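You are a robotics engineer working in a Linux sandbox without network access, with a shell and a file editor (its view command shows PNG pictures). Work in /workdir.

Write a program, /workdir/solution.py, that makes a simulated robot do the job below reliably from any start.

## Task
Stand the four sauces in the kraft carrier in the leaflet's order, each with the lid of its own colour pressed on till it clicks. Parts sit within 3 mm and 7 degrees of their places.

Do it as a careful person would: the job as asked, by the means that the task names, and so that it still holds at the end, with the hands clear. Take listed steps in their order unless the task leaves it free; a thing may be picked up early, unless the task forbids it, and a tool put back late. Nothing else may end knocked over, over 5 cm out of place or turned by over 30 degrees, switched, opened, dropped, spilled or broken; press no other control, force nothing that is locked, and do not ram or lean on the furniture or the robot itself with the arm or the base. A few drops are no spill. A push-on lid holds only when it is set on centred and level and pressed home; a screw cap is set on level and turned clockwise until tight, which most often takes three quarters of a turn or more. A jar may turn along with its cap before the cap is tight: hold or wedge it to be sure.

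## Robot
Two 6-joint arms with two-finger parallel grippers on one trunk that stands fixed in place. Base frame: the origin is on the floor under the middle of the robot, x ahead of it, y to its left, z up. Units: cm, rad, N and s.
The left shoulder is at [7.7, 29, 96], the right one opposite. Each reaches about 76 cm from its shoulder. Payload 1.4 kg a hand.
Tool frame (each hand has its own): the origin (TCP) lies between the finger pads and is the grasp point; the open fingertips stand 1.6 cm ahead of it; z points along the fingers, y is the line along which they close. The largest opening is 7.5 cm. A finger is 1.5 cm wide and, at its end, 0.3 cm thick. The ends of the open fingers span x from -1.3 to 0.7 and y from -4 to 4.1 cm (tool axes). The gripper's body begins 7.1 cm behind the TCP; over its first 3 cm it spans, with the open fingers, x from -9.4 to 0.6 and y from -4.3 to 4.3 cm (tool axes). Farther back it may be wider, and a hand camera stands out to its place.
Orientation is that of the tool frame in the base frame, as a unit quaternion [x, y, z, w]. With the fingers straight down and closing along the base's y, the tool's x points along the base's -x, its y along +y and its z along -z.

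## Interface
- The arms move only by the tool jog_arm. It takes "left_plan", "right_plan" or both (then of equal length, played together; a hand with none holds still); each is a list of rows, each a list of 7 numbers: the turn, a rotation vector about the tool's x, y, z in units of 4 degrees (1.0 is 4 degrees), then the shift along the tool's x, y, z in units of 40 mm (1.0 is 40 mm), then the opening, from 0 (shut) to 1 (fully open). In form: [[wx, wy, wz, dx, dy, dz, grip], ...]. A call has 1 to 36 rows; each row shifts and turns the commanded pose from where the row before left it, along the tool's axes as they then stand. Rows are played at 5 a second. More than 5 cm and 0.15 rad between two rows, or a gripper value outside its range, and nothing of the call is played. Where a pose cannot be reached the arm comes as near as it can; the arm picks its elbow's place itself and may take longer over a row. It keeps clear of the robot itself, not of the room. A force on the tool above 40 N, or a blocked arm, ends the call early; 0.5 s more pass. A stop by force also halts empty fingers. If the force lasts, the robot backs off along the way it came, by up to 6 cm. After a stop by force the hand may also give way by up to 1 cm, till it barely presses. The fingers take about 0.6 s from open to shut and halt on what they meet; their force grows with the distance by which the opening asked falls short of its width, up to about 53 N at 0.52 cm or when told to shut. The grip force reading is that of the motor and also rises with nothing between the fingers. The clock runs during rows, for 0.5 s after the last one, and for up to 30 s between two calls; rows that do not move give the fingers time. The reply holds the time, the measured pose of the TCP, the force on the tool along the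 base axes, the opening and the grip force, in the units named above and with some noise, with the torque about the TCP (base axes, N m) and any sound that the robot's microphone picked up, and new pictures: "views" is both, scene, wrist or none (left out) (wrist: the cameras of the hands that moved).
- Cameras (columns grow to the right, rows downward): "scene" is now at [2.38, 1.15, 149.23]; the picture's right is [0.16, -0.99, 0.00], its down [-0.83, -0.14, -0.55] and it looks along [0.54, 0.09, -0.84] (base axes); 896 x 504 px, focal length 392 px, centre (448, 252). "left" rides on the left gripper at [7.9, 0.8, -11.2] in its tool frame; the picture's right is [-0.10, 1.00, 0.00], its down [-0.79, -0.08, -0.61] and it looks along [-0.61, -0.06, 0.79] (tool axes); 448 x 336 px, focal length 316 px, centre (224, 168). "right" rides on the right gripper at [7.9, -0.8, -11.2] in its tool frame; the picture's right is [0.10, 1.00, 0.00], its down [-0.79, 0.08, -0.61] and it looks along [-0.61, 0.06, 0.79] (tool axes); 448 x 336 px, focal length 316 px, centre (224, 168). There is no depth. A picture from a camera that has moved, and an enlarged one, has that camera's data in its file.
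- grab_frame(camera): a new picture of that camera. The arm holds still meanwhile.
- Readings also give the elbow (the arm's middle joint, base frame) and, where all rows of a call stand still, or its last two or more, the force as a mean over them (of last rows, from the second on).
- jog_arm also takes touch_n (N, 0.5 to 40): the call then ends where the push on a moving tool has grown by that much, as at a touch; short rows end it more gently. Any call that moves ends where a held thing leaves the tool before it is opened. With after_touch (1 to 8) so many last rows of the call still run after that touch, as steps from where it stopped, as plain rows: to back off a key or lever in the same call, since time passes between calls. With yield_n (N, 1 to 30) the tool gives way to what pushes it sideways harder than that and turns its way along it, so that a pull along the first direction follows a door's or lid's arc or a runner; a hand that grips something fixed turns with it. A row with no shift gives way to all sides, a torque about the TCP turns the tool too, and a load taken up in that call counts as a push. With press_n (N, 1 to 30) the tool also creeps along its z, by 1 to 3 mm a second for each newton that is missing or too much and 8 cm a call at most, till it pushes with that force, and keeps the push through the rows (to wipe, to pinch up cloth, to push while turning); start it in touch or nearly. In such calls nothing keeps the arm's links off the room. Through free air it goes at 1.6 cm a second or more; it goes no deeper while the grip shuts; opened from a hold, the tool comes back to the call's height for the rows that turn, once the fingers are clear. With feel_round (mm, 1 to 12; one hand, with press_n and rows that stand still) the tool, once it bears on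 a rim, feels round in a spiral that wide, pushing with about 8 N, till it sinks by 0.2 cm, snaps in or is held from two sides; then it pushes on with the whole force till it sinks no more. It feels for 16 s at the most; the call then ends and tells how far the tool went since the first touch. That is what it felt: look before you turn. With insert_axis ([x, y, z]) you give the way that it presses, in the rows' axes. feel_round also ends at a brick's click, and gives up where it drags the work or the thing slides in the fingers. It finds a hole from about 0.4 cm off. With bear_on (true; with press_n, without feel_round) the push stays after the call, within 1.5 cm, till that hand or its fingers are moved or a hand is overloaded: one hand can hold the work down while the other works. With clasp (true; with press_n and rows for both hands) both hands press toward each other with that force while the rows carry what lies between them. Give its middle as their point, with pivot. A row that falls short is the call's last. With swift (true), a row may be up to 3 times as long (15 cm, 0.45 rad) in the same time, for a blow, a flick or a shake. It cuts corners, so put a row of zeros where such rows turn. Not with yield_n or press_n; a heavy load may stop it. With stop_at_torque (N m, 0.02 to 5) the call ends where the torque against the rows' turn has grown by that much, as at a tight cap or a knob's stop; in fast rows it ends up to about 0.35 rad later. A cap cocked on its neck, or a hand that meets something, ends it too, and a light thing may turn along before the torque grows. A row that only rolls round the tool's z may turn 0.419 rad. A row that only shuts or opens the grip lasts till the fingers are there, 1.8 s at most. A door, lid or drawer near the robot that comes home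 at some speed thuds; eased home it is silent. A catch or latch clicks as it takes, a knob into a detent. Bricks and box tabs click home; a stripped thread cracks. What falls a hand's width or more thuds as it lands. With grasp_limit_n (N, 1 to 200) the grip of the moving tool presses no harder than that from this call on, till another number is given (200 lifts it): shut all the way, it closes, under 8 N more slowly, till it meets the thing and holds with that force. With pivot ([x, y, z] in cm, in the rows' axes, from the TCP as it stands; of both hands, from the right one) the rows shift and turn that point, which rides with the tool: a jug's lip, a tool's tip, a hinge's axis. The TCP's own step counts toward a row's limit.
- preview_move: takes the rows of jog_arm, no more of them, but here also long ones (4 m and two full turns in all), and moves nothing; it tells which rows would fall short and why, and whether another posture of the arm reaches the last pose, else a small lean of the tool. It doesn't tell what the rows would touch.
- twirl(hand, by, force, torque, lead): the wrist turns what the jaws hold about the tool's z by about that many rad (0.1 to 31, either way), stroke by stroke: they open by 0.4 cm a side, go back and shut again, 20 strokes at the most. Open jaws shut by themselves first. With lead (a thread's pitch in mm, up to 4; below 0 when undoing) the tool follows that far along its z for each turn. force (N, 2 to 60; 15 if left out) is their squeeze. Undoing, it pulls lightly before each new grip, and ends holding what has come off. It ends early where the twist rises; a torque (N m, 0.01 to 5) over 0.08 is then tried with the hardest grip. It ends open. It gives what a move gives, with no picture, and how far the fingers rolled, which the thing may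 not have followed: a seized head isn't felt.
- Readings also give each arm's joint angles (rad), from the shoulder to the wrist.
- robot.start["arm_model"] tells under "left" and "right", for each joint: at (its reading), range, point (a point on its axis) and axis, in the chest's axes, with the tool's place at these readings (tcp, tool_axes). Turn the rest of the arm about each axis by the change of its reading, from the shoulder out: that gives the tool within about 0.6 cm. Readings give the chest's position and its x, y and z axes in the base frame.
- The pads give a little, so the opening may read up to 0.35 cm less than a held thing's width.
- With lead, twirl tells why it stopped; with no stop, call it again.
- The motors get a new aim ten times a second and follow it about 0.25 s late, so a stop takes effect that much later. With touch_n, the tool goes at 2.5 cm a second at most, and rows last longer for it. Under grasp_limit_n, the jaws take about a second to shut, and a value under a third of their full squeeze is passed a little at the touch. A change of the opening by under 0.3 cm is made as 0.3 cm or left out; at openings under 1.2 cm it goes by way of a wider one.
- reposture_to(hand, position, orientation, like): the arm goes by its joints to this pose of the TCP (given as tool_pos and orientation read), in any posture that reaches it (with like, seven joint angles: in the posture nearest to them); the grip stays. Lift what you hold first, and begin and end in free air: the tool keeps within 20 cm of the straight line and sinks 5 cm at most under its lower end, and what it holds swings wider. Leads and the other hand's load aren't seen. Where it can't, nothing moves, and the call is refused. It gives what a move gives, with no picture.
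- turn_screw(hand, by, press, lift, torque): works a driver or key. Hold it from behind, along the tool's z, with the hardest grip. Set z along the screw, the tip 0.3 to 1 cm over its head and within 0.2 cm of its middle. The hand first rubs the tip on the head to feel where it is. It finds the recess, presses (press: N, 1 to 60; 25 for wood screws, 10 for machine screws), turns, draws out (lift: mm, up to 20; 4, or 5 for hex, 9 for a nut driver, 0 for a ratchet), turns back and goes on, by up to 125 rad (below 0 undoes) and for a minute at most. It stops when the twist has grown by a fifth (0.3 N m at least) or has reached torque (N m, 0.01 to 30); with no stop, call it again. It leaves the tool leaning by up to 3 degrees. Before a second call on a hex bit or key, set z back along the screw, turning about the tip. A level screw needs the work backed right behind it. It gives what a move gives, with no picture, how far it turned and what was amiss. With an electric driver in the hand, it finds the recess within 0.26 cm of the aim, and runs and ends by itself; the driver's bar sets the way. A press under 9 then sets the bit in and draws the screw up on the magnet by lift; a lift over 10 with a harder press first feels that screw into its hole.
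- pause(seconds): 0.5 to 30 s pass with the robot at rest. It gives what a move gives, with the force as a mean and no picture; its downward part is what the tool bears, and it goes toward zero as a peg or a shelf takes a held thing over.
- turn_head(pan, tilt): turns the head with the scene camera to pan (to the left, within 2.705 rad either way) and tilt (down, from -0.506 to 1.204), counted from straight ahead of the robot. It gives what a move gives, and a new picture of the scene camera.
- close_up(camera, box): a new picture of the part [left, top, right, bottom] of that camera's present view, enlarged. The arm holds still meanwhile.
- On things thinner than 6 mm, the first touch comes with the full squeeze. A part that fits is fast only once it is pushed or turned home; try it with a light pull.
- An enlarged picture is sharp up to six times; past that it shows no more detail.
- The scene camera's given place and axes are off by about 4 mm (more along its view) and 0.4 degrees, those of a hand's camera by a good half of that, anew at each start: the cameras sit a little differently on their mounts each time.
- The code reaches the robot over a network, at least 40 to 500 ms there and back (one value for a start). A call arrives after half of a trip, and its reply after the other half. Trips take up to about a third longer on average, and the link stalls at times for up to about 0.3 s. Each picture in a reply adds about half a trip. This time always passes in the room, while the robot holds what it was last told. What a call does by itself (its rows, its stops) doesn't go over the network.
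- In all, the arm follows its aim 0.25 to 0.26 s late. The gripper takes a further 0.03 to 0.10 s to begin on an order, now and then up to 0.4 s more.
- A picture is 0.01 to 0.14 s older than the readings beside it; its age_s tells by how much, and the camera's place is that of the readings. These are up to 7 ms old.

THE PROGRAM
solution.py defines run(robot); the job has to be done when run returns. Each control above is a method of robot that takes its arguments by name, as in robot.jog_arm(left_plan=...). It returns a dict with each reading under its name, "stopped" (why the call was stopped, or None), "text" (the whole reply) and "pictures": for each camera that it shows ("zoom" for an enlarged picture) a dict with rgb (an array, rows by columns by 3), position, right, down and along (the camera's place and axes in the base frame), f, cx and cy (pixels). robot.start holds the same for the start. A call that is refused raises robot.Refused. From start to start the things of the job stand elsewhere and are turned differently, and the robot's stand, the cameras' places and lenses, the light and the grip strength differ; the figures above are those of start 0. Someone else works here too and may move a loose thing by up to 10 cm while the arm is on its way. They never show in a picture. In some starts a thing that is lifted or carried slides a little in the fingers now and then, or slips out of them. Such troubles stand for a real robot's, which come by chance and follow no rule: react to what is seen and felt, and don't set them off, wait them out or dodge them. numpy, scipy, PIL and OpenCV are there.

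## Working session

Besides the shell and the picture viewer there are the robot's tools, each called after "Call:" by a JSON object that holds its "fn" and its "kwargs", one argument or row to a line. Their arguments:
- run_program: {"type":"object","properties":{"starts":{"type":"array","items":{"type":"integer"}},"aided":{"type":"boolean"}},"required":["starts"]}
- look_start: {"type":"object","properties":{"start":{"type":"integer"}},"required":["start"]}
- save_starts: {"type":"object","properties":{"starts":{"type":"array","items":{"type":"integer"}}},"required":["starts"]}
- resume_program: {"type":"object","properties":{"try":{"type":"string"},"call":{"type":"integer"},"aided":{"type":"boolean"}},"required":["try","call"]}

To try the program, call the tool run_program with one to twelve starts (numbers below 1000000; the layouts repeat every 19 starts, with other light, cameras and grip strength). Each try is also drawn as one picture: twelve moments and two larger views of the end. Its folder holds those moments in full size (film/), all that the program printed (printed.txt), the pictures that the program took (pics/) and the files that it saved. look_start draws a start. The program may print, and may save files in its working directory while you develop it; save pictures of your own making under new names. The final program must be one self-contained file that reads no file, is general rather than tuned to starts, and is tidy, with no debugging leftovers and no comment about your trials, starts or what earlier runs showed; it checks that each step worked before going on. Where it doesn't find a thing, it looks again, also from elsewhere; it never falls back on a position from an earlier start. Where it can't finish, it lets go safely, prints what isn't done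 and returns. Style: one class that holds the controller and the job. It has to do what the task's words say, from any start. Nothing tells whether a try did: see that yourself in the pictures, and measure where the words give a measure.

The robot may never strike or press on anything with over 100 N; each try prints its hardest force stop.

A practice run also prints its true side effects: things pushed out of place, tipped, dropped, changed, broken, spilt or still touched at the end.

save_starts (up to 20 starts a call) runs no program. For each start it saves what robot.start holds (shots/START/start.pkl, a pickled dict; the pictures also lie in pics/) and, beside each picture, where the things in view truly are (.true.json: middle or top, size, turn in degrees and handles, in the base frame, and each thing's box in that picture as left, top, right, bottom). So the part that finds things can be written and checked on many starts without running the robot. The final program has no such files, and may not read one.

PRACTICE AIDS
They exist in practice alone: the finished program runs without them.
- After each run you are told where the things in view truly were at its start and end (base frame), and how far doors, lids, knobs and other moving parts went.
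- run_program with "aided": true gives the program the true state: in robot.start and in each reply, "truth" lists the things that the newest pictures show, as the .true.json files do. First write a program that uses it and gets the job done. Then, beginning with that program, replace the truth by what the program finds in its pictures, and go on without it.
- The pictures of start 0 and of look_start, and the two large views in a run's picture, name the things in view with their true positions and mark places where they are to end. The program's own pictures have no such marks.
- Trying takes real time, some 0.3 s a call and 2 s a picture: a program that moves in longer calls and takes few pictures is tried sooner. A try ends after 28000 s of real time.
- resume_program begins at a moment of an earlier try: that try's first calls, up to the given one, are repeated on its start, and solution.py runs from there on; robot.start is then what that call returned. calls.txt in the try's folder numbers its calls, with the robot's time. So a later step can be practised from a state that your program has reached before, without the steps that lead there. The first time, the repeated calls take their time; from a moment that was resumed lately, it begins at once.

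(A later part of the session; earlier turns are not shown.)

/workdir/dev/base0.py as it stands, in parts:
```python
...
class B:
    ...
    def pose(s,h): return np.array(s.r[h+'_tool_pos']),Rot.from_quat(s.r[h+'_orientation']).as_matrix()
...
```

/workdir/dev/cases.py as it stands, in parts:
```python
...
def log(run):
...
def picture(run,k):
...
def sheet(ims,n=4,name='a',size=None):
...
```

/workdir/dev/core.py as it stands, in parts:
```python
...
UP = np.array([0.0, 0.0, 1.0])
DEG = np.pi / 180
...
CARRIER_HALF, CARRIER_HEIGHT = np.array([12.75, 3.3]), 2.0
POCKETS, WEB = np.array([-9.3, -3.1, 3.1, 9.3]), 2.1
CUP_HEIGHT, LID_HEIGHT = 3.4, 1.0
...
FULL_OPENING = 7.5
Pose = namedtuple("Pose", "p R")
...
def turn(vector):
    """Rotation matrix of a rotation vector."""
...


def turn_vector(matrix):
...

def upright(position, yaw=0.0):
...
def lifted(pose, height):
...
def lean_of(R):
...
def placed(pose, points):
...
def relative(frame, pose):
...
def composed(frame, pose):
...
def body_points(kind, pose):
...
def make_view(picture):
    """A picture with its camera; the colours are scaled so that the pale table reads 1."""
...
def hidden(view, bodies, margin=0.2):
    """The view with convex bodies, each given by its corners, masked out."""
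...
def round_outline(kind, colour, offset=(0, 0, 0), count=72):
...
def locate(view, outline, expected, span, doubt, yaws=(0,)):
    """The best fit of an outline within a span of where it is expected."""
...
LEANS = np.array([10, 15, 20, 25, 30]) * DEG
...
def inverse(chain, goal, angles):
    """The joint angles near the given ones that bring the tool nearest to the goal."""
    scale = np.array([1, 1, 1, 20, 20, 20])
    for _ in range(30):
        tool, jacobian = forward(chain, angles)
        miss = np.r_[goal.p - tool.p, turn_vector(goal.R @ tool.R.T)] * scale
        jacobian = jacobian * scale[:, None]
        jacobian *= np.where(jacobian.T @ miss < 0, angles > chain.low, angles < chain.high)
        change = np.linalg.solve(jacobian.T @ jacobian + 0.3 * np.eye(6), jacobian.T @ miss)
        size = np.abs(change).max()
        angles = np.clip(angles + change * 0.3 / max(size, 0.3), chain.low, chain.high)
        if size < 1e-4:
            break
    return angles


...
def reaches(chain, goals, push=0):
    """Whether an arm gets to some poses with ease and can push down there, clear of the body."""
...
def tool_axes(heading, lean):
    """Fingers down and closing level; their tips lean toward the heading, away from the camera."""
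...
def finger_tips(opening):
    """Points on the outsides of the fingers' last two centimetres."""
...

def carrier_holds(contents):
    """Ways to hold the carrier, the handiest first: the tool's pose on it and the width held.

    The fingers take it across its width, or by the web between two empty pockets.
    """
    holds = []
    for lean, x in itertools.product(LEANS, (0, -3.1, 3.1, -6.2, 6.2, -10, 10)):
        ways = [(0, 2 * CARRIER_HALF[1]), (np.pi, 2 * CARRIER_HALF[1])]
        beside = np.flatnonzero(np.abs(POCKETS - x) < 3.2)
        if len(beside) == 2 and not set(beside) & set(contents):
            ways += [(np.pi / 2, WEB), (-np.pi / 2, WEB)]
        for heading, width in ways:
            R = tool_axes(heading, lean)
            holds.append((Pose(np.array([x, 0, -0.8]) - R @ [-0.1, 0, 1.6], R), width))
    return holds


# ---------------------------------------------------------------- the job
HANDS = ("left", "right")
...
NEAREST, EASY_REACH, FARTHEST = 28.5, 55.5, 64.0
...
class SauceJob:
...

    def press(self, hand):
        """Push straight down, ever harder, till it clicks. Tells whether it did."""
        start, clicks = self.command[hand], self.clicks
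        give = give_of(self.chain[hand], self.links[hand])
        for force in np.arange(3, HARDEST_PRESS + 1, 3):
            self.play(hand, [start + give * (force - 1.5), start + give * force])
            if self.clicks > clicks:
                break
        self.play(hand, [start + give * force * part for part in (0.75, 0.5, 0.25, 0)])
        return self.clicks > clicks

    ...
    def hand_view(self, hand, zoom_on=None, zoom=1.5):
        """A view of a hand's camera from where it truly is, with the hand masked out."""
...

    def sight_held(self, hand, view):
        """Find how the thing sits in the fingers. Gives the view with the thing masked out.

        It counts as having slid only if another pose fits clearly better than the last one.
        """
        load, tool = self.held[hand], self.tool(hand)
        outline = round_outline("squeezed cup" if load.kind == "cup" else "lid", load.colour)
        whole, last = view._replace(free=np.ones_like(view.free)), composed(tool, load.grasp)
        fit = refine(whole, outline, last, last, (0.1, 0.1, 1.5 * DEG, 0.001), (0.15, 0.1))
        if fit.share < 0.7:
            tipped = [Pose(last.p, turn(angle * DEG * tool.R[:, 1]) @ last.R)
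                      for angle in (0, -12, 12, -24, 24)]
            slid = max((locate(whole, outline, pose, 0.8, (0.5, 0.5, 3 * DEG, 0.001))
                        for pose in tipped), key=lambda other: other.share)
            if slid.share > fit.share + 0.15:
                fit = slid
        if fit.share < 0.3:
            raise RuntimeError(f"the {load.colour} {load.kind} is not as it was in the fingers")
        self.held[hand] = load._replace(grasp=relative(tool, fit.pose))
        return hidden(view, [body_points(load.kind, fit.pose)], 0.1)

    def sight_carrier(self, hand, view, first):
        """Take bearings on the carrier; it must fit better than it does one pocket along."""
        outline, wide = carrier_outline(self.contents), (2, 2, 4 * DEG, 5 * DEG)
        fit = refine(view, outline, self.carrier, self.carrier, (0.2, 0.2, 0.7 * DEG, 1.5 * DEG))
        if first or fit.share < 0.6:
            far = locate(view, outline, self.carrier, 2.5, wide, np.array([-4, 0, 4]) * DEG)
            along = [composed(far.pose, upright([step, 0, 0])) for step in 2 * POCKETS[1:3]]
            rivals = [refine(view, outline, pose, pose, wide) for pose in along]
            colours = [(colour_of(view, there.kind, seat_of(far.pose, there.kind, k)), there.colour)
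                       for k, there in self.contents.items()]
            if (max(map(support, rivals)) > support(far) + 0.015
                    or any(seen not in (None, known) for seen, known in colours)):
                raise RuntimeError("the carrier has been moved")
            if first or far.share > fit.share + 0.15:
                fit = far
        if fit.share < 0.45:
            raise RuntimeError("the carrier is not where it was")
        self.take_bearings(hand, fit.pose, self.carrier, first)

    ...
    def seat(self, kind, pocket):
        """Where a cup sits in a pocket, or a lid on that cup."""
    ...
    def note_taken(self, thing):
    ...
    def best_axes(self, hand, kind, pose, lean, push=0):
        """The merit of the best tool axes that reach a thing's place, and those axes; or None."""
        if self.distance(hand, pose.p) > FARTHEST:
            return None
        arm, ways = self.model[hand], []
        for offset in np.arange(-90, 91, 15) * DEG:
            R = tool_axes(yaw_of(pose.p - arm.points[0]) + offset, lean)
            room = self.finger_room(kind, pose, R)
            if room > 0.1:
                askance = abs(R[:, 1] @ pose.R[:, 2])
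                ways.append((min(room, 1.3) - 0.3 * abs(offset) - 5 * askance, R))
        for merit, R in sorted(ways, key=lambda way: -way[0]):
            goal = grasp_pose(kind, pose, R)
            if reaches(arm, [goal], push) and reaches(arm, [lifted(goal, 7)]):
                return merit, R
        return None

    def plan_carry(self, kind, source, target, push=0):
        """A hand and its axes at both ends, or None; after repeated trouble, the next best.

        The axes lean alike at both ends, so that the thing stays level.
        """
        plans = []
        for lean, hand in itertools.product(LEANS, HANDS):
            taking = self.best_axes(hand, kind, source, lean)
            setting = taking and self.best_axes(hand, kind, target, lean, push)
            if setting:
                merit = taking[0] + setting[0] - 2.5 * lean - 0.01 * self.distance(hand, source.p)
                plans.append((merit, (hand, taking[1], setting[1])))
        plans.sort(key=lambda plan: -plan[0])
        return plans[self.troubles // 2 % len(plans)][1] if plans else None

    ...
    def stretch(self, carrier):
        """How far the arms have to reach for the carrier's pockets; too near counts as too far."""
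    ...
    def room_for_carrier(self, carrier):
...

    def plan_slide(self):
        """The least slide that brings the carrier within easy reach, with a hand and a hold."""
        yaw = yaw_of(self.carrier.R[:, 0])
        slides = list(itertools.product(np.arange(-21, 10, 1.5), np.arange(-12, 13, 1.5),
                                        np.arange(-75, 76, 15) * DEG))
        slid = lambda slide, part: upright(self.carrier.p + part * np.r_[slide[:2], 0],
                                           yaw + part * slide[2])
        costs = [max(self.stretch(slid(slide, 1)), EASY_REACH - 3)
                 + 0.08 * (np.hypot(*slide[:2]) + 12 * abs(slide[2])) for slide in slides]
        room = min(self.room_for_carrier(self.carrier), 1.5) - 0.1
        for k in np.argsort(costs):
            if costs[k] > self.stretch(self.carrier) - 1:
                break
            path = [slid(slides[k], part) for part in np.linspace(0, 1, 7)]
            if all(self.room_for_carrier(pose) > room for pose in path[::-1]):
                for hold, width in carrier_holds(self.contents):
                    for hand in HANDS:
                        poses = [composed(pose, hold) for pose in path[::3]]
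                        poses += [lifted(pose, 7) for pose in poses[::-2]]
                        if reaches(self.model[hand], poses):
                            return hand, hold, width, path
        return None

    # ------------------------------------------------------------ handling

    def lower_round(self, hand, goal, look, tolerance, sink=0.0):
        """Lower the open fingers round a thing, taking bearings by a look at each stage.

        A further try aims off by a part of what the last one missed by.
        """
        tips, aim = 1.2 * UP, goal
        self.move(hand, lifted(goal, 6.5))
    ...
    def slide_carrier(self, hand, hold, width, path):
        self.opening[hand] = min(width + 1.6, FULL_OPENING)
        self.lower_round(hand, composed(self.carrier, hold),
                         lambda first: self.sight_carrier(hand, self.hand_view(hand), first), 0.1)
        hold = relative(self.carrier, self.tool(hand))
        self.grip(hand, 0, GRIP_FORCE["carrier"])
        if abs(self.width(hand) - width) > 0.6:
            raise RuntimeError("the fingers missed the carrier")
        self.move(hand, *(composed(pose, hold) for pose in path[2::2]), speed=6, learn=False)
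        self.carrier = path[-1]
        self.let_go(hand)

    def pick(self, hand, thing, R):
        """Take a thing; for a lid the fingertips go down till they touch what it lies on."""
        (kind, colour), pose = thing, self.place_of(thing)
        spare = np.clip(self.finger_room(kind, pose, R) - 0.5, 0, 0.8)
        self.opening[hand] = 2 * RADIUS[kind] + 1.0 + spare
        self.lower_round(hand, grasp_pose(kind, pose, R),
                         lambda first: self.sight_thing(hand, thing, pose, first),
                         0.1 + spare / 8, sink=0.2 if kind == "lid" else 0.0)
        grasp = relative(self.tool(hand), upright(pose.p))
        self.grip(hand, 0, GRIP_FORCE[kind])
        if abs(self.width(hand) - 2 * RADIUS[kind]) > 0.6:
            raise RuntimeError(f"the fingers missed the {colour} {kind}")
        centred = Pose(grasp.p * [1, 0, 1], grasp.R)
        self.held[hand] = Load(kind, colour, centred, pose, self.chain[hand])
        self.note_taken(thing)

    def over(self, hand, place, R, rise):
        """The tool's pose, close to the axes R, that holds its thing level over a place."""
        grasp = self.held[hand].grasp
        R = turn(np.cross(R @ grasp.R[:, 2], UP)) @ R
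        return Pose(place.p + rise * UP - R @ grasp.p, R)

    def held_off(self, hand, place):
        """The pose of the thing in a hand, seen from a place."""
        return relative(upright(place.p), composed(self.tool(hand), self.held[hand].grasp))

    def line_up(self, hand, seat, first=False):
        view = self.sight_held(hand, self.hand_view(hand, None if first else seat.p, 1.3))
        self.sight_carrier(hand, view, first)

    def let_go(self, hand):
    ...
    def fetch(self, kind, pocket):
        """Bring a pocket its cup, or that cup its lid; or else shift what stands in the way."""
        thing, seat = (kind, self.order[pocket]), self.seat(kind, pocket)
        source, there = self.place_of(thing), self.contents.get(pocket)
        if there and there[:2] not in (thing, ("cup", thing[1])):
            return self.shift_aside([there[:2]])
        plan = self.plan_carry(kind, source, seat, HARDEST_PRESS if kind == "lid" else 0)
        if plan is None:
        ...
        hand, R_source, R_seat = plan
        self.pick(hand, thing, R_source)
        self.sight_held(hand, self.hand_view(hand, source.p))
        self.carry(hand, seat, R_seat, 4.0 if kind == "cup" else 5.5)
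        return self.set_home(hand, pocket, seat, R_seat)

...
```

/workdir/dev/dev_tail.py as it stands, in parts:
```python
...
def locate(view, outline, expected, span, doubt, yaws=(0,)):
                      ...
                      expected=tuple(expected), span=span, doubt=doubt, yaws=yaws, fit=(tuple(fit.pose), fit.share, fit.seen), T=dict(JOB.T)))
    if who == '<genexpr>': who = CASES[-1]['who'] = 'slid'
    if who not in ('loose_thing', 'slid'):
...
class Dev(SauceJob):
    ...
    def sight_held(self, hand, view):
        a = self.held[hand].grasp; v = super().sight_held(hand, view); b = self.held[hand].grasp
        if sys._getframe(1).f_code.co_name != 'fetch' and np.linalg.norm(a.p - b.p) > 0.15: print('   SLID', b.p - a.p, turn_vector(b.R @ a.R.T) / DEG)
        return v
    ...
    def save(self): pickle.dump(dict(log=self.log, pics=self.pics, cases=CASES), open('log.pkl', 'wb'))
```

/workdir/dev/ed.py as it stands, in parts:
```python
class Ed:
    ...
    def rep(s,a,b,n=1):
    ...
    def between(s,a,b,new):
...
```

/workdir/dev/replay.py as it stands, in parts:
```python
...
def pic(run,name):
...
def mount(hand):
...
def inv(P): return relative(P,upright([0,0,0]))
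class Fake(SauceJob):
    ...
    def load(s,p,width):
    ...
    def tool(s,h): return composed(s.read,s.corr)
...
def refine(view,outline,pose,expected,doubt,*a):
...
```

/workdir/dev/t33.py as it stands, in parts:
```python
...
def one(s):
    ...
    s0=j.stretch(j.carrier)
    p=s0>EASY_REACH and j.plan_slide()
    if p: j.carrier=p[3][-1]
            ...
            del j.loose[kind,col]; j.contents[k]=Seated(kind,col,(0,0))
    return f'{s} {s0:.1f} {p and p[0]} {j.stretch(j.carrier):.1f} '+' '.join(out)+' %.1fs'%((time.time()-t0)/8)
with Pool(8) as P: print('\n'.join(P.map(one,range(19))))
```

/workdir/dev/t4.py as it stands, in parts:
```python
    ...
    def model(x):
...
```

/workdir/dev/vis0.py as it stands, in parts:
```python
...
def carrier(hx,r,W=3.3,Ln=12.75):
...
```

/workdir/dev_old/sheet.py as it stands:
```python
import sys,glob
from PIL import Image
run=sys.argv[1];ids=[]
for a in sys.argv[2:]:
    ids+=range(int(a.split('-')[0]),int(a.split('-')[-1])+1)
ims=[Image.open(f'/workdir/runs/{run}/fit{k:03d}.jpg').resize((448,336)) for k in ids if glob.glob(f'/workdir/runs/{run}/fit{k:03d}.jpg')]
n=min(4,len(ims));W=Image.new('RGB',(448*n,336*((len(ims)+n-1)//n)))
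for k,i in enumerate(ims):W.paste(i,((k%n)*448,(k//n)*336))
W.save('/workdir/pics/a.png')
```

View /workdir/pics/b.png

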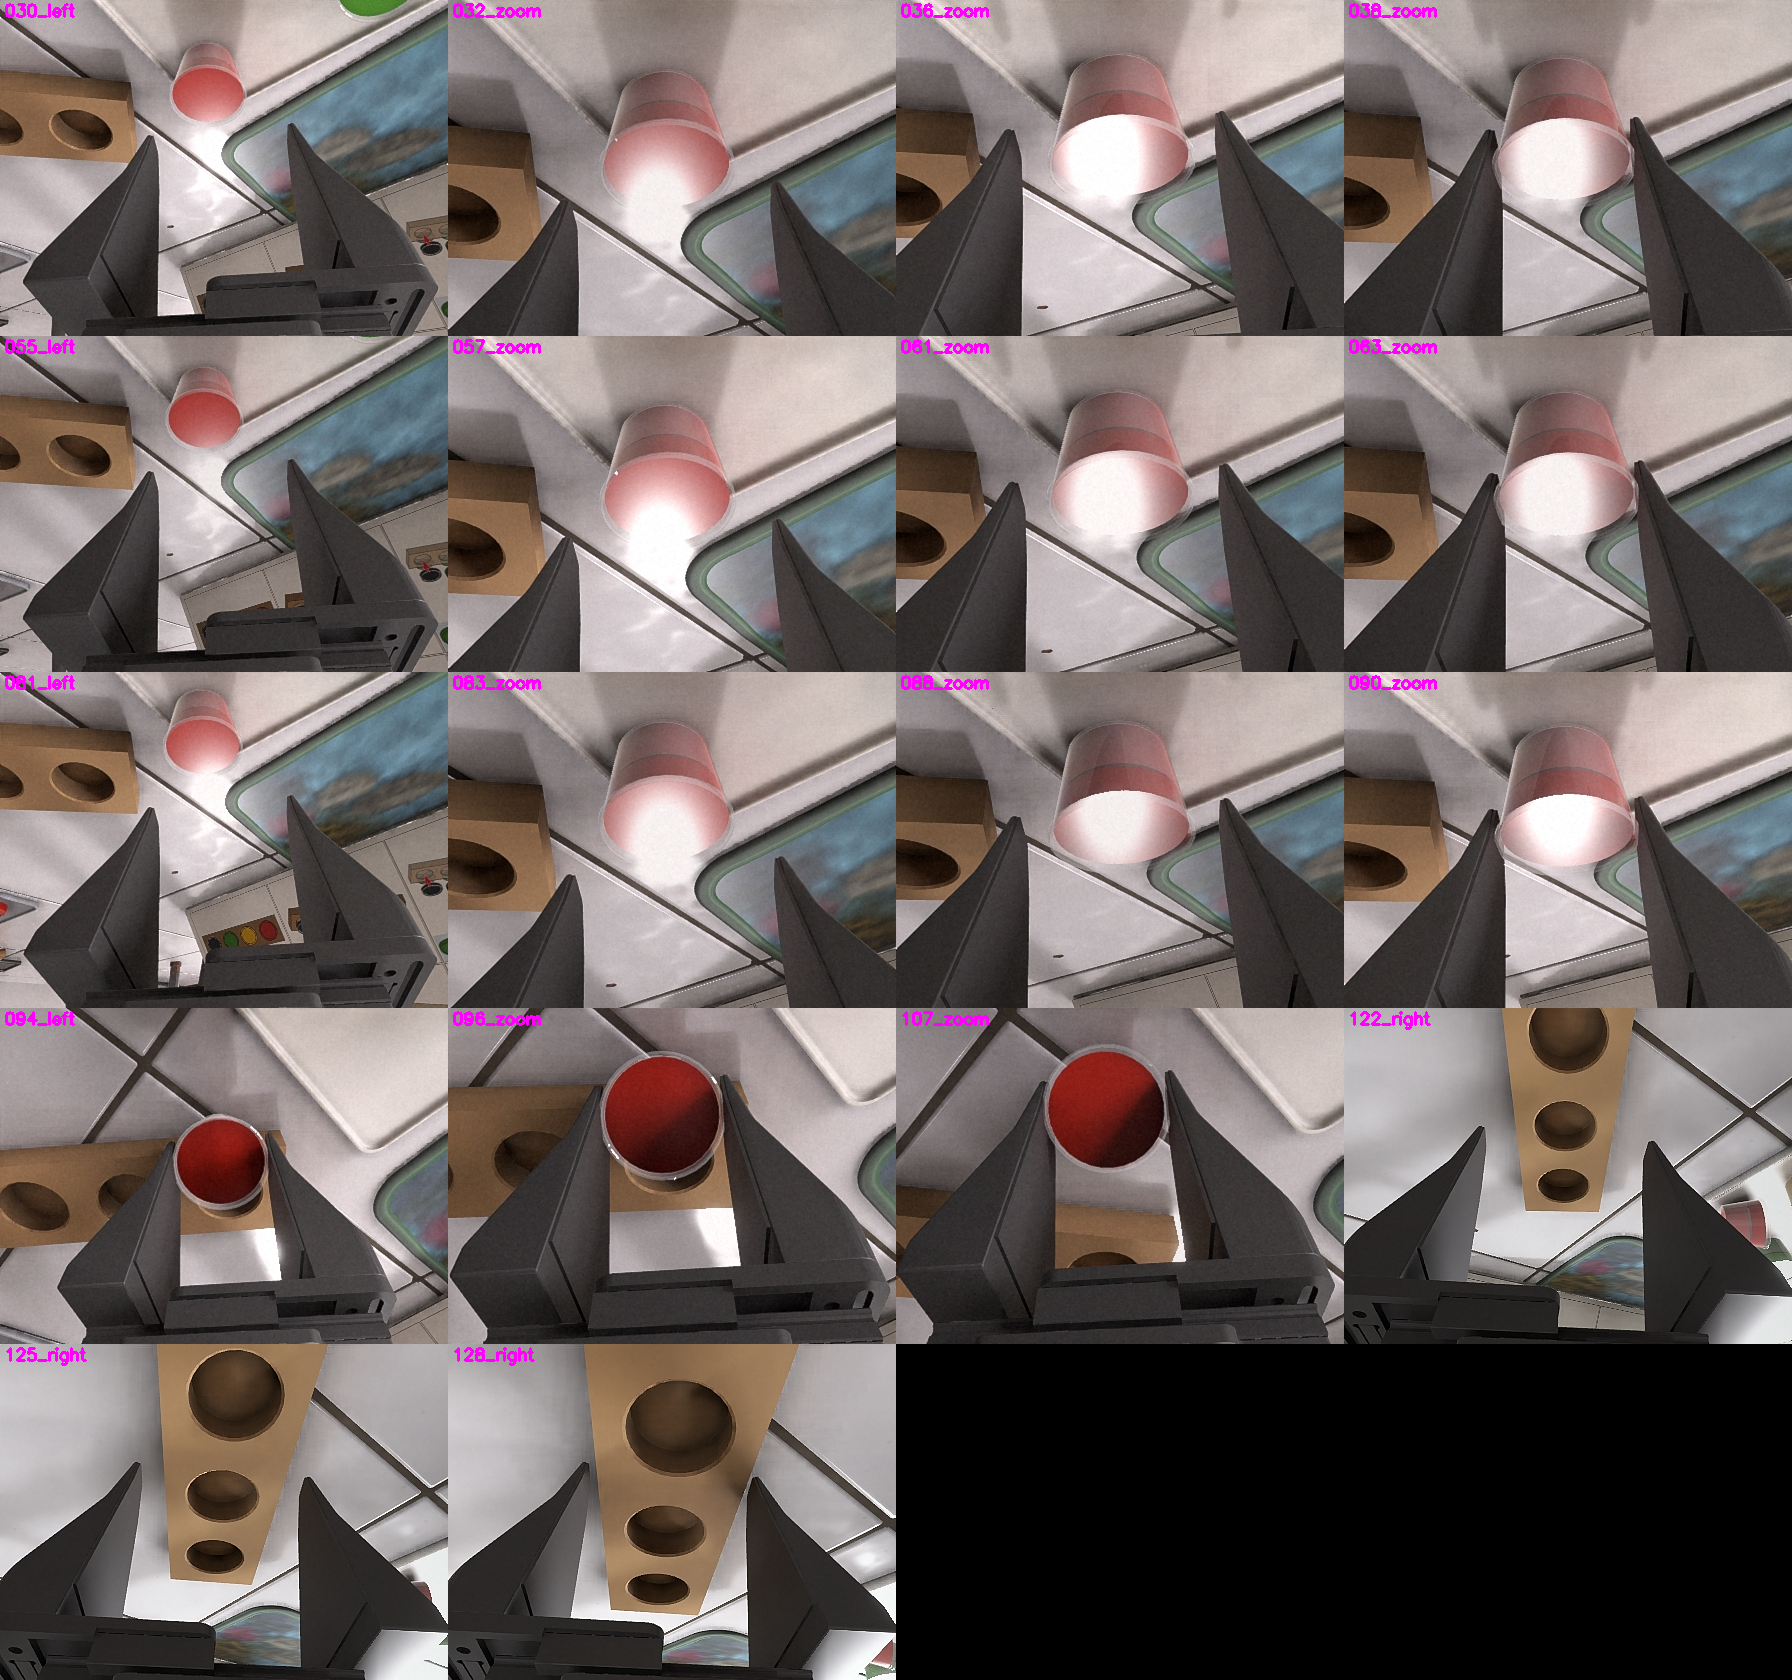

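```bash
cd /workdir/dev
cat > t45.py <<'EOF'
from replay import *
import os
for n,lean in (('038',20),('063',20),('090',25)):
    v=make_view(pic('025_start124',n+'_zoom')); tool=composed(Pose(v.origin,v.axes),inv(mount('left')))
    last=upright(placed(tool,[-0.3,0,0.5])); o=round_outline('squeezed cup','red')
    f=refine(v,o,last,last,(0.1,0.1,1.5*DEG,0.001),(0.15,0.1)); print(n,'base %.2f'%f.share)
    for a in (0,-12,12,-24,24):
        s=locate(v,o,Pose(last.p,turn(a*DEG*tool.R[:,1])@last.R),0.8,(0.5,0.5,3*DEG,0.001)); print('   ',a,'%.2f'%s.share,(s.pose.p-last.p)@tool.R,turn_vector(s.pose.R)@tool.R/DEG)
runs=[os.path.basename(d) for d in sorted(glob.glob('/workdir/runs/0*_start*')) if int(os.path.basename(d)[:3]) in (14,15,19,23) and os.path.exists(d+'/log.pkl')]
acc=[];low=[]
for run in runs:
    L=pickle.load(open(f'/workdir/runs/{run}/log.pkl','rb')); C=L['cases']; ys={'left':[],'right':[]}
    for k,c in enumerate(C):
        if c['who']!='sight_held': continue
        p=L['pics'][c['pic']]; hand=p['args']['camera']; tool=composed(Pose(c['origin'],c['axes']),inv(mount(hand))); fit=c['fit']
        S=[d for d in C[k+1:k+6] if d['who']=='slid' and d['pic']==c['pic']]
        if S:
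            b=max(S,key=lambda d:d['fit'][1])['fit']
            if b[1]>fit[1]+0.15:
                acc.append((round(float(b[1]),2),round(float(fit[1]),2),c['spec'][1:],(b[0][0]-c['expected'][0])@tool.R,turn_vector(b[0][1]@c['expected'][1].T)@tool.R/DEG,run,k)); fit=b
        low.append((round(float(fit[1]),2),c['spec'][1:],run,k))
        if C[k-1]['who']=='sight_thing': ys[hand].append(((fit[0][0]-tool.p)@tool.R)[1])
    print(run,{h:np.array(y) for h,y in ys.items()})
print(len(low),len(acc)); acc.sort(key=lambda a:a[0])
for a in acc[:8]: print(*a)
print('largest'); acc.sort(key=lambda a:-np.linalg.norm(a[3]))
for a in acc[:6]: print(*a)
print(*sorted(low)[:6],sep='\n')
EOF
python3 t45.py; grep -h "grip .* 0 10 -> [12]" ../runs/0{14,15,23}*/printed.txt | awk '{print $6}' | sort | tr '\n' ' '
```

```text
     fit 0.07 1.00 [ 0.    0.02 -0.01] [-0.08 -0.13  0.  ]
038 base 0.07
    0 0.25 [ 0.49 -0.32  0.33] [ 1.46 -0.27 -0.61]
    -12 0.25 [ 0.51 -0.14 -0.57] [ -0.43 -16.1    0.25]
    12 0.19 [ 0.78 -0.37  0.4 ] [-0.85  9.45  0.27]
    -24 0.25 [-0.05 -0.12  0.27] [  0.74 -22.48  -0.52]
    24 0.07 [-0.02 -0.22  0.01] [-0.1  23.77  0.02]
     fit 0.22 1.00 [-0.08 -0.11 -0.01] [-0.08 -0.48 -0.  ]
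063 base 0.22
    0 0.26 [ 0.03 -0.16 -0.06] [-0.37 -3.56  0.16]
    -12 0.32 [-0.06 -0.18  0.11] [-0.7  -6.93  0.39]
    12 0.19 [ 1.01 -0.38  0.52] [-0.1   9.68  0.03]
    -24 0.29 [ 0.3  -0.09  0.18] [  0.79 -21.94  -0.56]
    24 0.10 [ 0.55 -0.47  0.36] [ 0.39 22.96 -0.08]
     fit 0.42 1.00 [-0.06 -0.12  0.07] [-1.39 -1.7   0.  ]
090 base 0.42
    0 0.46 [-0.05 -0.16 -0.  ] [ 0.29 -3.64 -0.11]
    -12 0.40 [ 0.59 -0.17 -0.2 ] [  1.48 -18.06  -0.93]
    12 0.32 [ 0.03 -0.12 -0.3 ] [-0.53  2.51  0.38]
    -24 0.43 [ 0.4  -0.17  0.06] [  2.11 -20.71  -1.85]
    24 0.12 [-0.68 -1.04 -0.52] [ 0.35 21.11 -0.06]
014_start14 {'left': array([-0.08, -0.08, -0.08, -0.08, -0.08, -0.08, -0.08, -0.1 ]), 'right': array([0.22, 0.25, 0.25, 0.23, 0.25, 0.25])}
014_start15 {'left': array([0.13, 0.16, 0.15, 0.16]), 'right': array([0.03, 0.03, 0.03, 0.  ])}
014_start16 {'left': array([0.1 , 0.11, 0.11, 0.11]), 'right': array([-0.01, -0.01, -0.  , -0.02])}
014_start17 {'left': array([-0.19, -0.19, -0.19]), 'right': array([-0.08, -0.06, -0.06, -0.06, -0.07])}
014_start18 {'left': array([-0.07, -0.06, -0.07, -0.06]), 'right': array([0.05, 0.05, 0.04, 0.04])}
014_start6 {'left': array([0.02, 0.  , 0.  , 0.01]), 'right': array([-0.24, -0.22, -0.21, -0.23])}
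015_start19 {'left': array([-0.02, -0.02, -0.02, -0.02]), 'right': array([0.23, 0.21, 0.21, 0.22])}
015_start20 {'left': array([0.05, 0.05, 0.05, 0.07]), 'right': array([0.27, 0.28, 0.27, 0.26])}
015_start21 {'left': array([-0.07, -0.06, -0.05, -0.06]), 'right': array([0.19, 0.16, 0.19, 0.18])}
015_start22 {'left': array([-0.12, -0.09, -0.09]), 'right': array([0.05, 0.06, 0.05, 0.05, 0.06])}
015_start23 {'left': array([-0.08, -0.08, -0.08, -0.08]), 'right': array([0.05, 0.04, 0.03, 0.04])}
015_start24 {'left': array([0.04, 0.03, 0.05, 0.05]), 'right': array([0.01, 0.03, 0.04, 0.03])}
015_start25 {'left': array([0.13, 0.12, 0.13, 0.14]), 'right': array([0.08, 0.08, 0.07, 0.06])}
015_start26 {'left': array([0.13, 0.12, 0.12, 0.13]), 'right': array([-0.15, -0.13, -0.15, -0.15])}
015_start27 {'left': array([-0.01, -0.  ,  0.01,  0.  ]), 'right': array([-0.04, -0.07, -0.07, -0.08])}
015_start33 {'left': array([0.46, 0.44, 0.46, 0.45]), 'right': array([-0.2 , -0.22, -0.22, -0.22])}
019_start101 {'left': array([0.04, 0.03, 0.05, 0.05]), 'right': array([0.04, 0.04, 0.04, 0.04])}
019_start108 {'left': array([0.23, 0.23, 0.23, 0.23]), 'right': array([-0.09, -0.08, -0.08, -0.08])}
019_start110 {'left': array([-0.1 , -0.07, -0.09, -0.09]), 'right': array([0.28, 0.28, 0.29, 0.27])}
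023_start101 {'left': array([0.04, 0.03, 0.05, 0.04]), 'right': array([0.04, 0.04, 0.04, 0.04])}
023_start104 {'left': array([0.24, 0.23, 0.24]), 'right': array([0.1 , 0.07, 0.09, 0.08, 0.1 ])}
023_start108 {'left': array([0.23, 0.22, 0.22, 0.22]), 'right': array([-0.06, -0.08, -0.09, -0.09])}
023_start110 {'left': array([-0.1 , -0.07, -0.09]), 'right': array([0.26, 0.28, 0.29, 0.29, 0.27])}
023_start34 {'left': array([0.03, 0.03, 0.04]), 'right': array([0.16, 0.17, 0.17, 0.16, 0.16])}
023_start35 {'left': array([0.07, 0.06, 0.06, 0.07]), 'right': array([0.08, 0.08, 0.09, 0.08])}
023_start36 {'left': array([-0.18, -0.15, -0.16]), 'right': array([0.33, 0.36, 0.34, 0.37, 0.35])}
023_start37 {'left': array([-0.06, -0.07, -0.07, -0.07]), 'right': array([0.25, 0.26, 0.26, 0.26])}
878 79
0.47 0.31 ('squeezed cup', 'red') [-0.34  0.19  0.48] [ 0.56 -1.21 -0.39] 015_start22 45
0.6 0.06 ('squeezed cup', 'red') [-0.21 -0.29 -0.06] [-0.2  -0.99  0.1 ] 023_start36 55
0.61 0.46 ('lid', 'black') [ 0.17  0.04 -0.29] [-0.11  3.71 -0.27] 014_start15 264
0.61 0.39 ('squeezed cup', 'red') [0.1  0.01 0.07] [ 4.88  1.25 -0.68] 019_start110 49
0.72 0.22 ('squeezed cup', 'yellow') [-0.03  0.39 -0.06] [-0.54 -4.06  0.16] 023_start36 105
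0.74 0.24 ('squeezed cup', 'yellow') [-0.2   0.11 -0.21] [-0.3  -1.07  0.08] 015_start25 99
0.79 0.25 ('lid', 'black') [-0.02  0.41  0.02] [-0.4  -0.7   0.07] 023_start36 322
0.8 0.64 ('lid', 'red') [ 0.27 -0.11 -0.11] [-0.26  1.07  0.06] 019_start108 162
largest
0.47 0.31 ('squeezed cup', 'red') [-0.34  0.19  0.48] [ 0.56 -1.21 -0.39] 015_start22 45
0.93 0.08 ('squeezed cup', 'red') [ 0.01  0.53 -0.11] [-0.12 -1.17  0.02] 015_start33 43
0.99 0.12 ('squeezed cup', 'green') [ 0.02  0.51 -0.08] [-0.36 -1.01  0.07] 015_start33 99
0.86 0.16 ('lid', 'green') [ 0.44  0.22 -0.14] [-0.07  0.59  0.03] 015_start19 207
0.97 0.14 ('squeezed cup', 'yellow') [-0.08  0.5   0.01] [ 0.07 -1.47 -0.02] 015_start33 72
0.82 0.27 ('lid', 'green') [ 0.07  0.42 -0.16] [-0.1   0.59  0.04] 023_start36 278
(0.4, ('squeezed cup', 'red'), '023_start34', 49)
(0.43, ('squeezed cup', 'red'), '015_start27', 43)
(0.43, ('squeezed cup', 'red'), '019_start101', 48)
(0.43, ('squeezed cup', 'red'), '023_start34', 43)
(0.43, ('squeezed cup', 'red'), '023_start34', 66)
(0.44, ('squeezed cup', 'red'), '015_start22', 43)
2.02 
```

```bash
cd /workdir/dev && cat > /tmp/edit7.py <<'EOF'
from ed import Ed
e=Ed('/workdir/dev/p1_head.py')
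e.rep('POCKETS, WEB = np.array([-9.3, -3.1, 3.1, 9.3]), 2.1','POCKETS, WEB, WALL = np.array([-9.3, -3.1, 3.1, 9.3]), 2.1, 1.25')
e.save()

e=Ed('/workdir/dev/p4_arm.py')
e.rep('''    """The joint angles near the given ones that bring the tool nearest to the goal."""
    scale = np.array([1, 1, 1, 20, 20, 20])''','''    """Joint angles near the given ones for a goal; at a joint's limit, the axes give way first."""
    scale = np.array([1, 1, 1, 4, 4, 4])''')
e.rep('jacobian + 0.3 * np.eye(6)','jacobian + 0.1 * np.eye(6)')
i=e.s.index('def carrier_holds(')
e.s=e.s[:i]+'''def carrier_holds(contents):
    """Ways to hold the carrier, the handiest first: the tool's pose on it and the width held.

    The fingers take it by an empty pocket's side wall or by the web between two such pockets.
    Across its whole width they have little room, so only a full carrier is taken that way.
    """
    empty = [x for k, x in enumerate(POCKETS) if k not in contents]
    spots = [(x, side * (CARRIER_HALF[1] - WALL / 2), 0, WALL) for x in empty for side in (-1, 1)]
    spots += [((a + b) / 2, 0, np.pi / 2, WEB) for a, b in zip(empty, empty[1:]) if b - a < 7]
    spots = spots or [(x, 0, 0, 2 * CARRIER_HALF[1]) for x in (0, *POCKETS)]
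    spots.sort(key=lambda spot: abs(spot[0]))
    holds = []
    for lean, (x, y, heading, width), about in itertools.product(LEANS, spots, (0, np.pi)):
        R = tool_axes(heading + about, lean)
        holds.append((Pose(np.array([x, y, -0.8]) - R @ [-0.1, 0, 1.6], R), width))
    return holds
'''
e.save()

e=Ed('/workdir/dev/p5_job.py')
e.between('    def sight_held(','    def sight_carrier(','''    def sight_held(self, hand, view):
        """Find how the thing sits in the fingers, and tell how clearly it shows.

        It counts as having slid only if another pose fits clearly better than the last one; the
        more that pose is tipped, the better it has to fit.
        """
        load, tool = self.held[hand], self.tool(hand)
        outline = round_outline("squeezed cup" if load.kind == "cup" else "lid", load.colour)
        whole, last = view._replace(free=np.ones_like(view.free)), composed(tool, load.grasp)
        fits = [refine(whole, outline, last, last, (0.1, 0.1, 1.5 * DEG, 0.001), (0.15, 0.1))]
        merits = [fits[0].share + 0.13]
        for angle in (0, -12, 12, -24, 24) if fits[0].share < 0.7 else ():
            tipped = Pose(last.p, turn(angle * DEG * tool.R[:, 1]) @ last.R)
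            fits.append(locate(whole, outline, tipped, 0.8, (0.5, 0.5, 3 * DEG, 0.001)))
            merits.append(fits[-1].share - 0.8 * lean_of(fits[-1].pose.R @ last.R.T))
        fit = fits[np.argmax(merits)]
        if fit.share > 0.3:
            self.held[hand] = load._replace(grasp=relative(tool, fit.pose))
        return fit.share

''')
e.rep('''        """The merit of the best tool axes that reach a thing's place, and those axes; or None."""
''','''        """The merit of the best tool axes that reach a thing's place, and those axes; or None.

        After repeated trouble the hand comes from one side or the other, which also avoids glare.
        """
''')
e.rep('''        arm, ways = self.model[hand], []
''','''        arm, ways = self.model[hand], []
        swerve = self.troubles // 2 * (-1) ** self.troubles * 35 * DEG
''')
e.rep('0.3 * abs(offset) -','0.3 * abs(offset - swerve) -')
e.rep('plans[self.troubles // 2 % len(plans)]','plans[self.troubles // 4 % len(plans)]')
e.between('    def plan_slide(','    # ------------------------------------------------------------ handling','''    def slid(self, slide):
        """The carrier's pose after a slide, given as (along x, along y, turn)."""
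        return Pose(self.carrier.p + np.r_[slide[:2], 0], turn(slide[2] * UP) @ self.carrier.R)

    def cost_of(self, slide):
        """A slide should be short, and leave the row in easy reach and running to the right."""
        goal = self.slid(slide)
        rightward = -goal.R[1, 0] if self.cups else abs(goal.R[1, 0])
        return (max(self.stretch(goal), EASY_REACH - 3) + 3 * max(0.4 - rightward, 0)
                + 0.08 * np.hypot(*slide[:2]) + abs(slide[2]))

    def plan_hold(self, path):
        """A hand and a hold to lead the carrier along a path, or None; after trouble, others."""
        ways = []
        for (hold, width), hand in itertools.product(carrier_holds(self.contents), HANDS):
            poses = [composed(pose, hold) for pose in path[::3]]
            poses += [lifted(pose, 7) for pose in poses[::-2]]
            if (len(ways) <= self.troubles and reaches(self.model[hand], poses)
                    and self.room(placed(poses[0], finger_tips(carrier_opening(width)))) > 0.3):
                ways.append((hand, hold, width))
        return ways[-1] if ways else None

    def plan_slide(self):
        """A hand, a hold and a path that bring the carrier within easier reach, or None."""
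        slides = np.array(list(itertools.product(np.arange(-21, 10, 1.5), np.arange(-12, 13, 1.5),
                                                 np.arange(-90, 91, 15) * DEG)))
        room = min(self.room_for_carrier(self.carrier), 1.5) - 0.1
        for slide in sorted(slides, key=self.cost_of):
            if self.cost_of(slide) > self.stretch(self.carrier) - 1:
                break
            path = [self.slid(slide * part) for part in np.linspace(0, 1, 7)]
            if all(self.room_for_carrier(pose) > room for pose in path[::-1]):
                way = self.plan_hold(path)
                if way:
                    return *way, path
        return None

''')
e.rep('self.opening[hand] = min(width + 1.6, FULL_OPENING)','self.opening[hand] = carrier_opening(width)')
e.rep('''        self.note_taken(thing)

    def over(''','''        self.note_taken(thing)
        if self.sight_held(hand, self.hand_view(hand, pose.p)) > 0.7:
            self.centre_camera(hand)

    def centre_camera(self, hand):
        """The fingers centre what they hold; that tells how far the camera sits to one side."""
        load = self.held[hand]
        middle = upright(load.grasp.p * [0, 1, 0])
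        self.mount[hand] = relative(middle, self.mount[hand])
        self.held[hand] = load._replace(grasp=relative(middle, load.grasp))

    def over(''')
e.rep('''        self.sight_held(hand, self.hand_view(hand, source.p))
''','')
e.rep('''        view = self.sight_held(hand, self.hand_view(hand, None if first else seat.p, 1.3))
        self.sight_carrier(hand, view, first)
''','''        """See the held thing and the carrier in one picture."""
        view = self.hand_view(hand, None if first else seat.p, 1.3)
        if self.sight_held(hand, view) <= 0.3:
            raise RuntimeError("the {1} {0} is not as it was taken".format(*self.held[hand]))
        body = body_points(self.held[hand].kind, composed(self.tool(hand), self.held[hand].grasp))
        self.sight_carrier(hand, hidden(view, [body], 0.1), first)
''')
e.save()
e=Ed('/workdir/dev/p4_arm.py')
e.rep('''def carrier_holds(''','''def carrier_opening(width):
    return min(width + 3.0, FULL_OPENING)


def carrier_holds(''')
e.save()
e=Ed('/workdir/dev/dev_tail.py')
e.rep("if who == '<genexpr>'","if who in ('<genexpr>', 'sight_held')")
e.rep("f_code.co_name != 'fetch'","f_code.co_name != 'pick'")
e.rep("    def press(self, hand):","    def centre_camera(self, hand):\n        print('   centre', hand, self.held[hand].grasp.p); super().centre_camera(hand)\n    def press(self, hand):")
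e.save()
EOF
PYTHONPATH=/workdir/dev python3 /tmp/edit7.py && ./build.sh e6.py && awk 'length>100' core.py
sed -i 's/    p=s0>EASY_REACH and j.plan_slide()/    t1=time.time(); p=s0>EASY_REACH and j.plan_slide(); t1=time.time()-t1/; s/{p and p\[0\]} /{p and (p[0],p[1].p[:2].round(1).tolist(),p[2],round(np.arccos(-p[1].R[2,2])\/DEG),round(yaw_of(p[3][-1].R[:,0])\/DEG))} {t1:.1f}s /' t33.py; time python3 t33.py | sed 's/([0-9.,]*)//g'
```

```text
0 65.0 ('right', [10.1, -2.7], 1.25, 25, -93) 8.2s 51.7 ? l10 l10 l15 r25 r10 r20 r10 0.5s
1 60.0 ('right', [-3.5, -2.7], 1.25, 10, 29) 1.0s 52.1 l15 l10 l10 l10 r20 r10 r10 r10 1.4s
2 58.2 ('left', [0.0, 0.4], 2.1, 10, -33) 1.3s 51.9 l10 l10 l10 l20 r10 r10 r15 r20 1.3s
3 59.2 ('right', [-0.0, -0.4], 2.1, 10, 31) 0.8s 53.2 l20 r10 l15 l15 r15 r10 r10 r10 1.0s
4 60.5 ('left', [-0.0, -0.4], 2.1, 10, -151) 0.6s 52.7 l15 l10 l10 l10 r20 r10 ? r10 1.2s
5 70.1 ('left', [-9.8, -2.7], 1.25, 15, -64) 4.3s 52.1 l10 l10 l10 l20 r10 r10 r10 r10 1.1s
6 63.3 ('right', [0.0, 0.4], 2.1, 10, -139) 1.3s 52.8 l20 l20 l20 l20 r20 r10 r10 r10 1.6s
7 67.9 ('right', [-9.7, -2.7], 1.25, 10, 44) 1.5s 52.2 l20 l20 l20 l20 r20 r10 r10 r10 0.9s
8 55.9 ('left', [-0.0, -0.4], 2.1, 10, -152) 1.0s 52.3 l20 l15 l10 l10 r20 r10 r10 r10 1.5s
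9 57.0 ('right', [-0.0, -0.4], 2.1, 10, 43) 1.0s 52.3 l15 r15 l20 l20 r10 r10 r10 r10 1.5s
10 67.8 ('right', [-3.5, -2.7], 1.25, 10, 44) 0.8s 51.6 l15 l15 l15 l20 r15 r10 r10 r10 1.3s
11 55.5 ('right', [-0.0, -0.4], 2.1, 10, 36) 1.1s 52.3 l10 l10 l10 l10 r20 r10 r10 r10 1.1s
12 64.5 ('right', [-2.7, 2.7], 1.25, 10, 142) 1.5s 52.6 ? l10 l10 l20 r10 r10 r10 r10 0.7s
13 67.8 ('left', [9.7, -2.7], 1.25, 10, 88) 2.9s 52.4 l15 l10 l10 l20 r20 r10 r20 r10 0.9s
14 57.6 ('right', [-0.0, -0.4], 2.1, 10, 38) 0.7s 52.2 l10 l10 l10 l10 r20 r10 r10 r10 1.0s
15 56.7 ('right', [0.0, 0.4], 2.1, 10, -142) 0.8s 52.5 l20 r10 l20 l15 r15 r10 r10 r10 1.1s
16 62.0 ('right', [3.5, -2.7], 1.25, 10, -86) 1.4s 52.6 l10 l10 l10 l20 r15 r10 r10 r10 0.6s
17 68.5 ('right', [3.5, 2.7], 1.25, 10, -132) 1.4s 53.6 l15 r20 l20 l25 r15 r10 r20 r10 0.5s
18 60.6 ('left', [-0.0, -0.4], 2.1, 10, 151) 0.6s 52.2 l10 l10 l10 l15 r10 r10 r15 r20 0.5s
real	0m28.576s
user	0m54.531s
sys	0m0.505s
```

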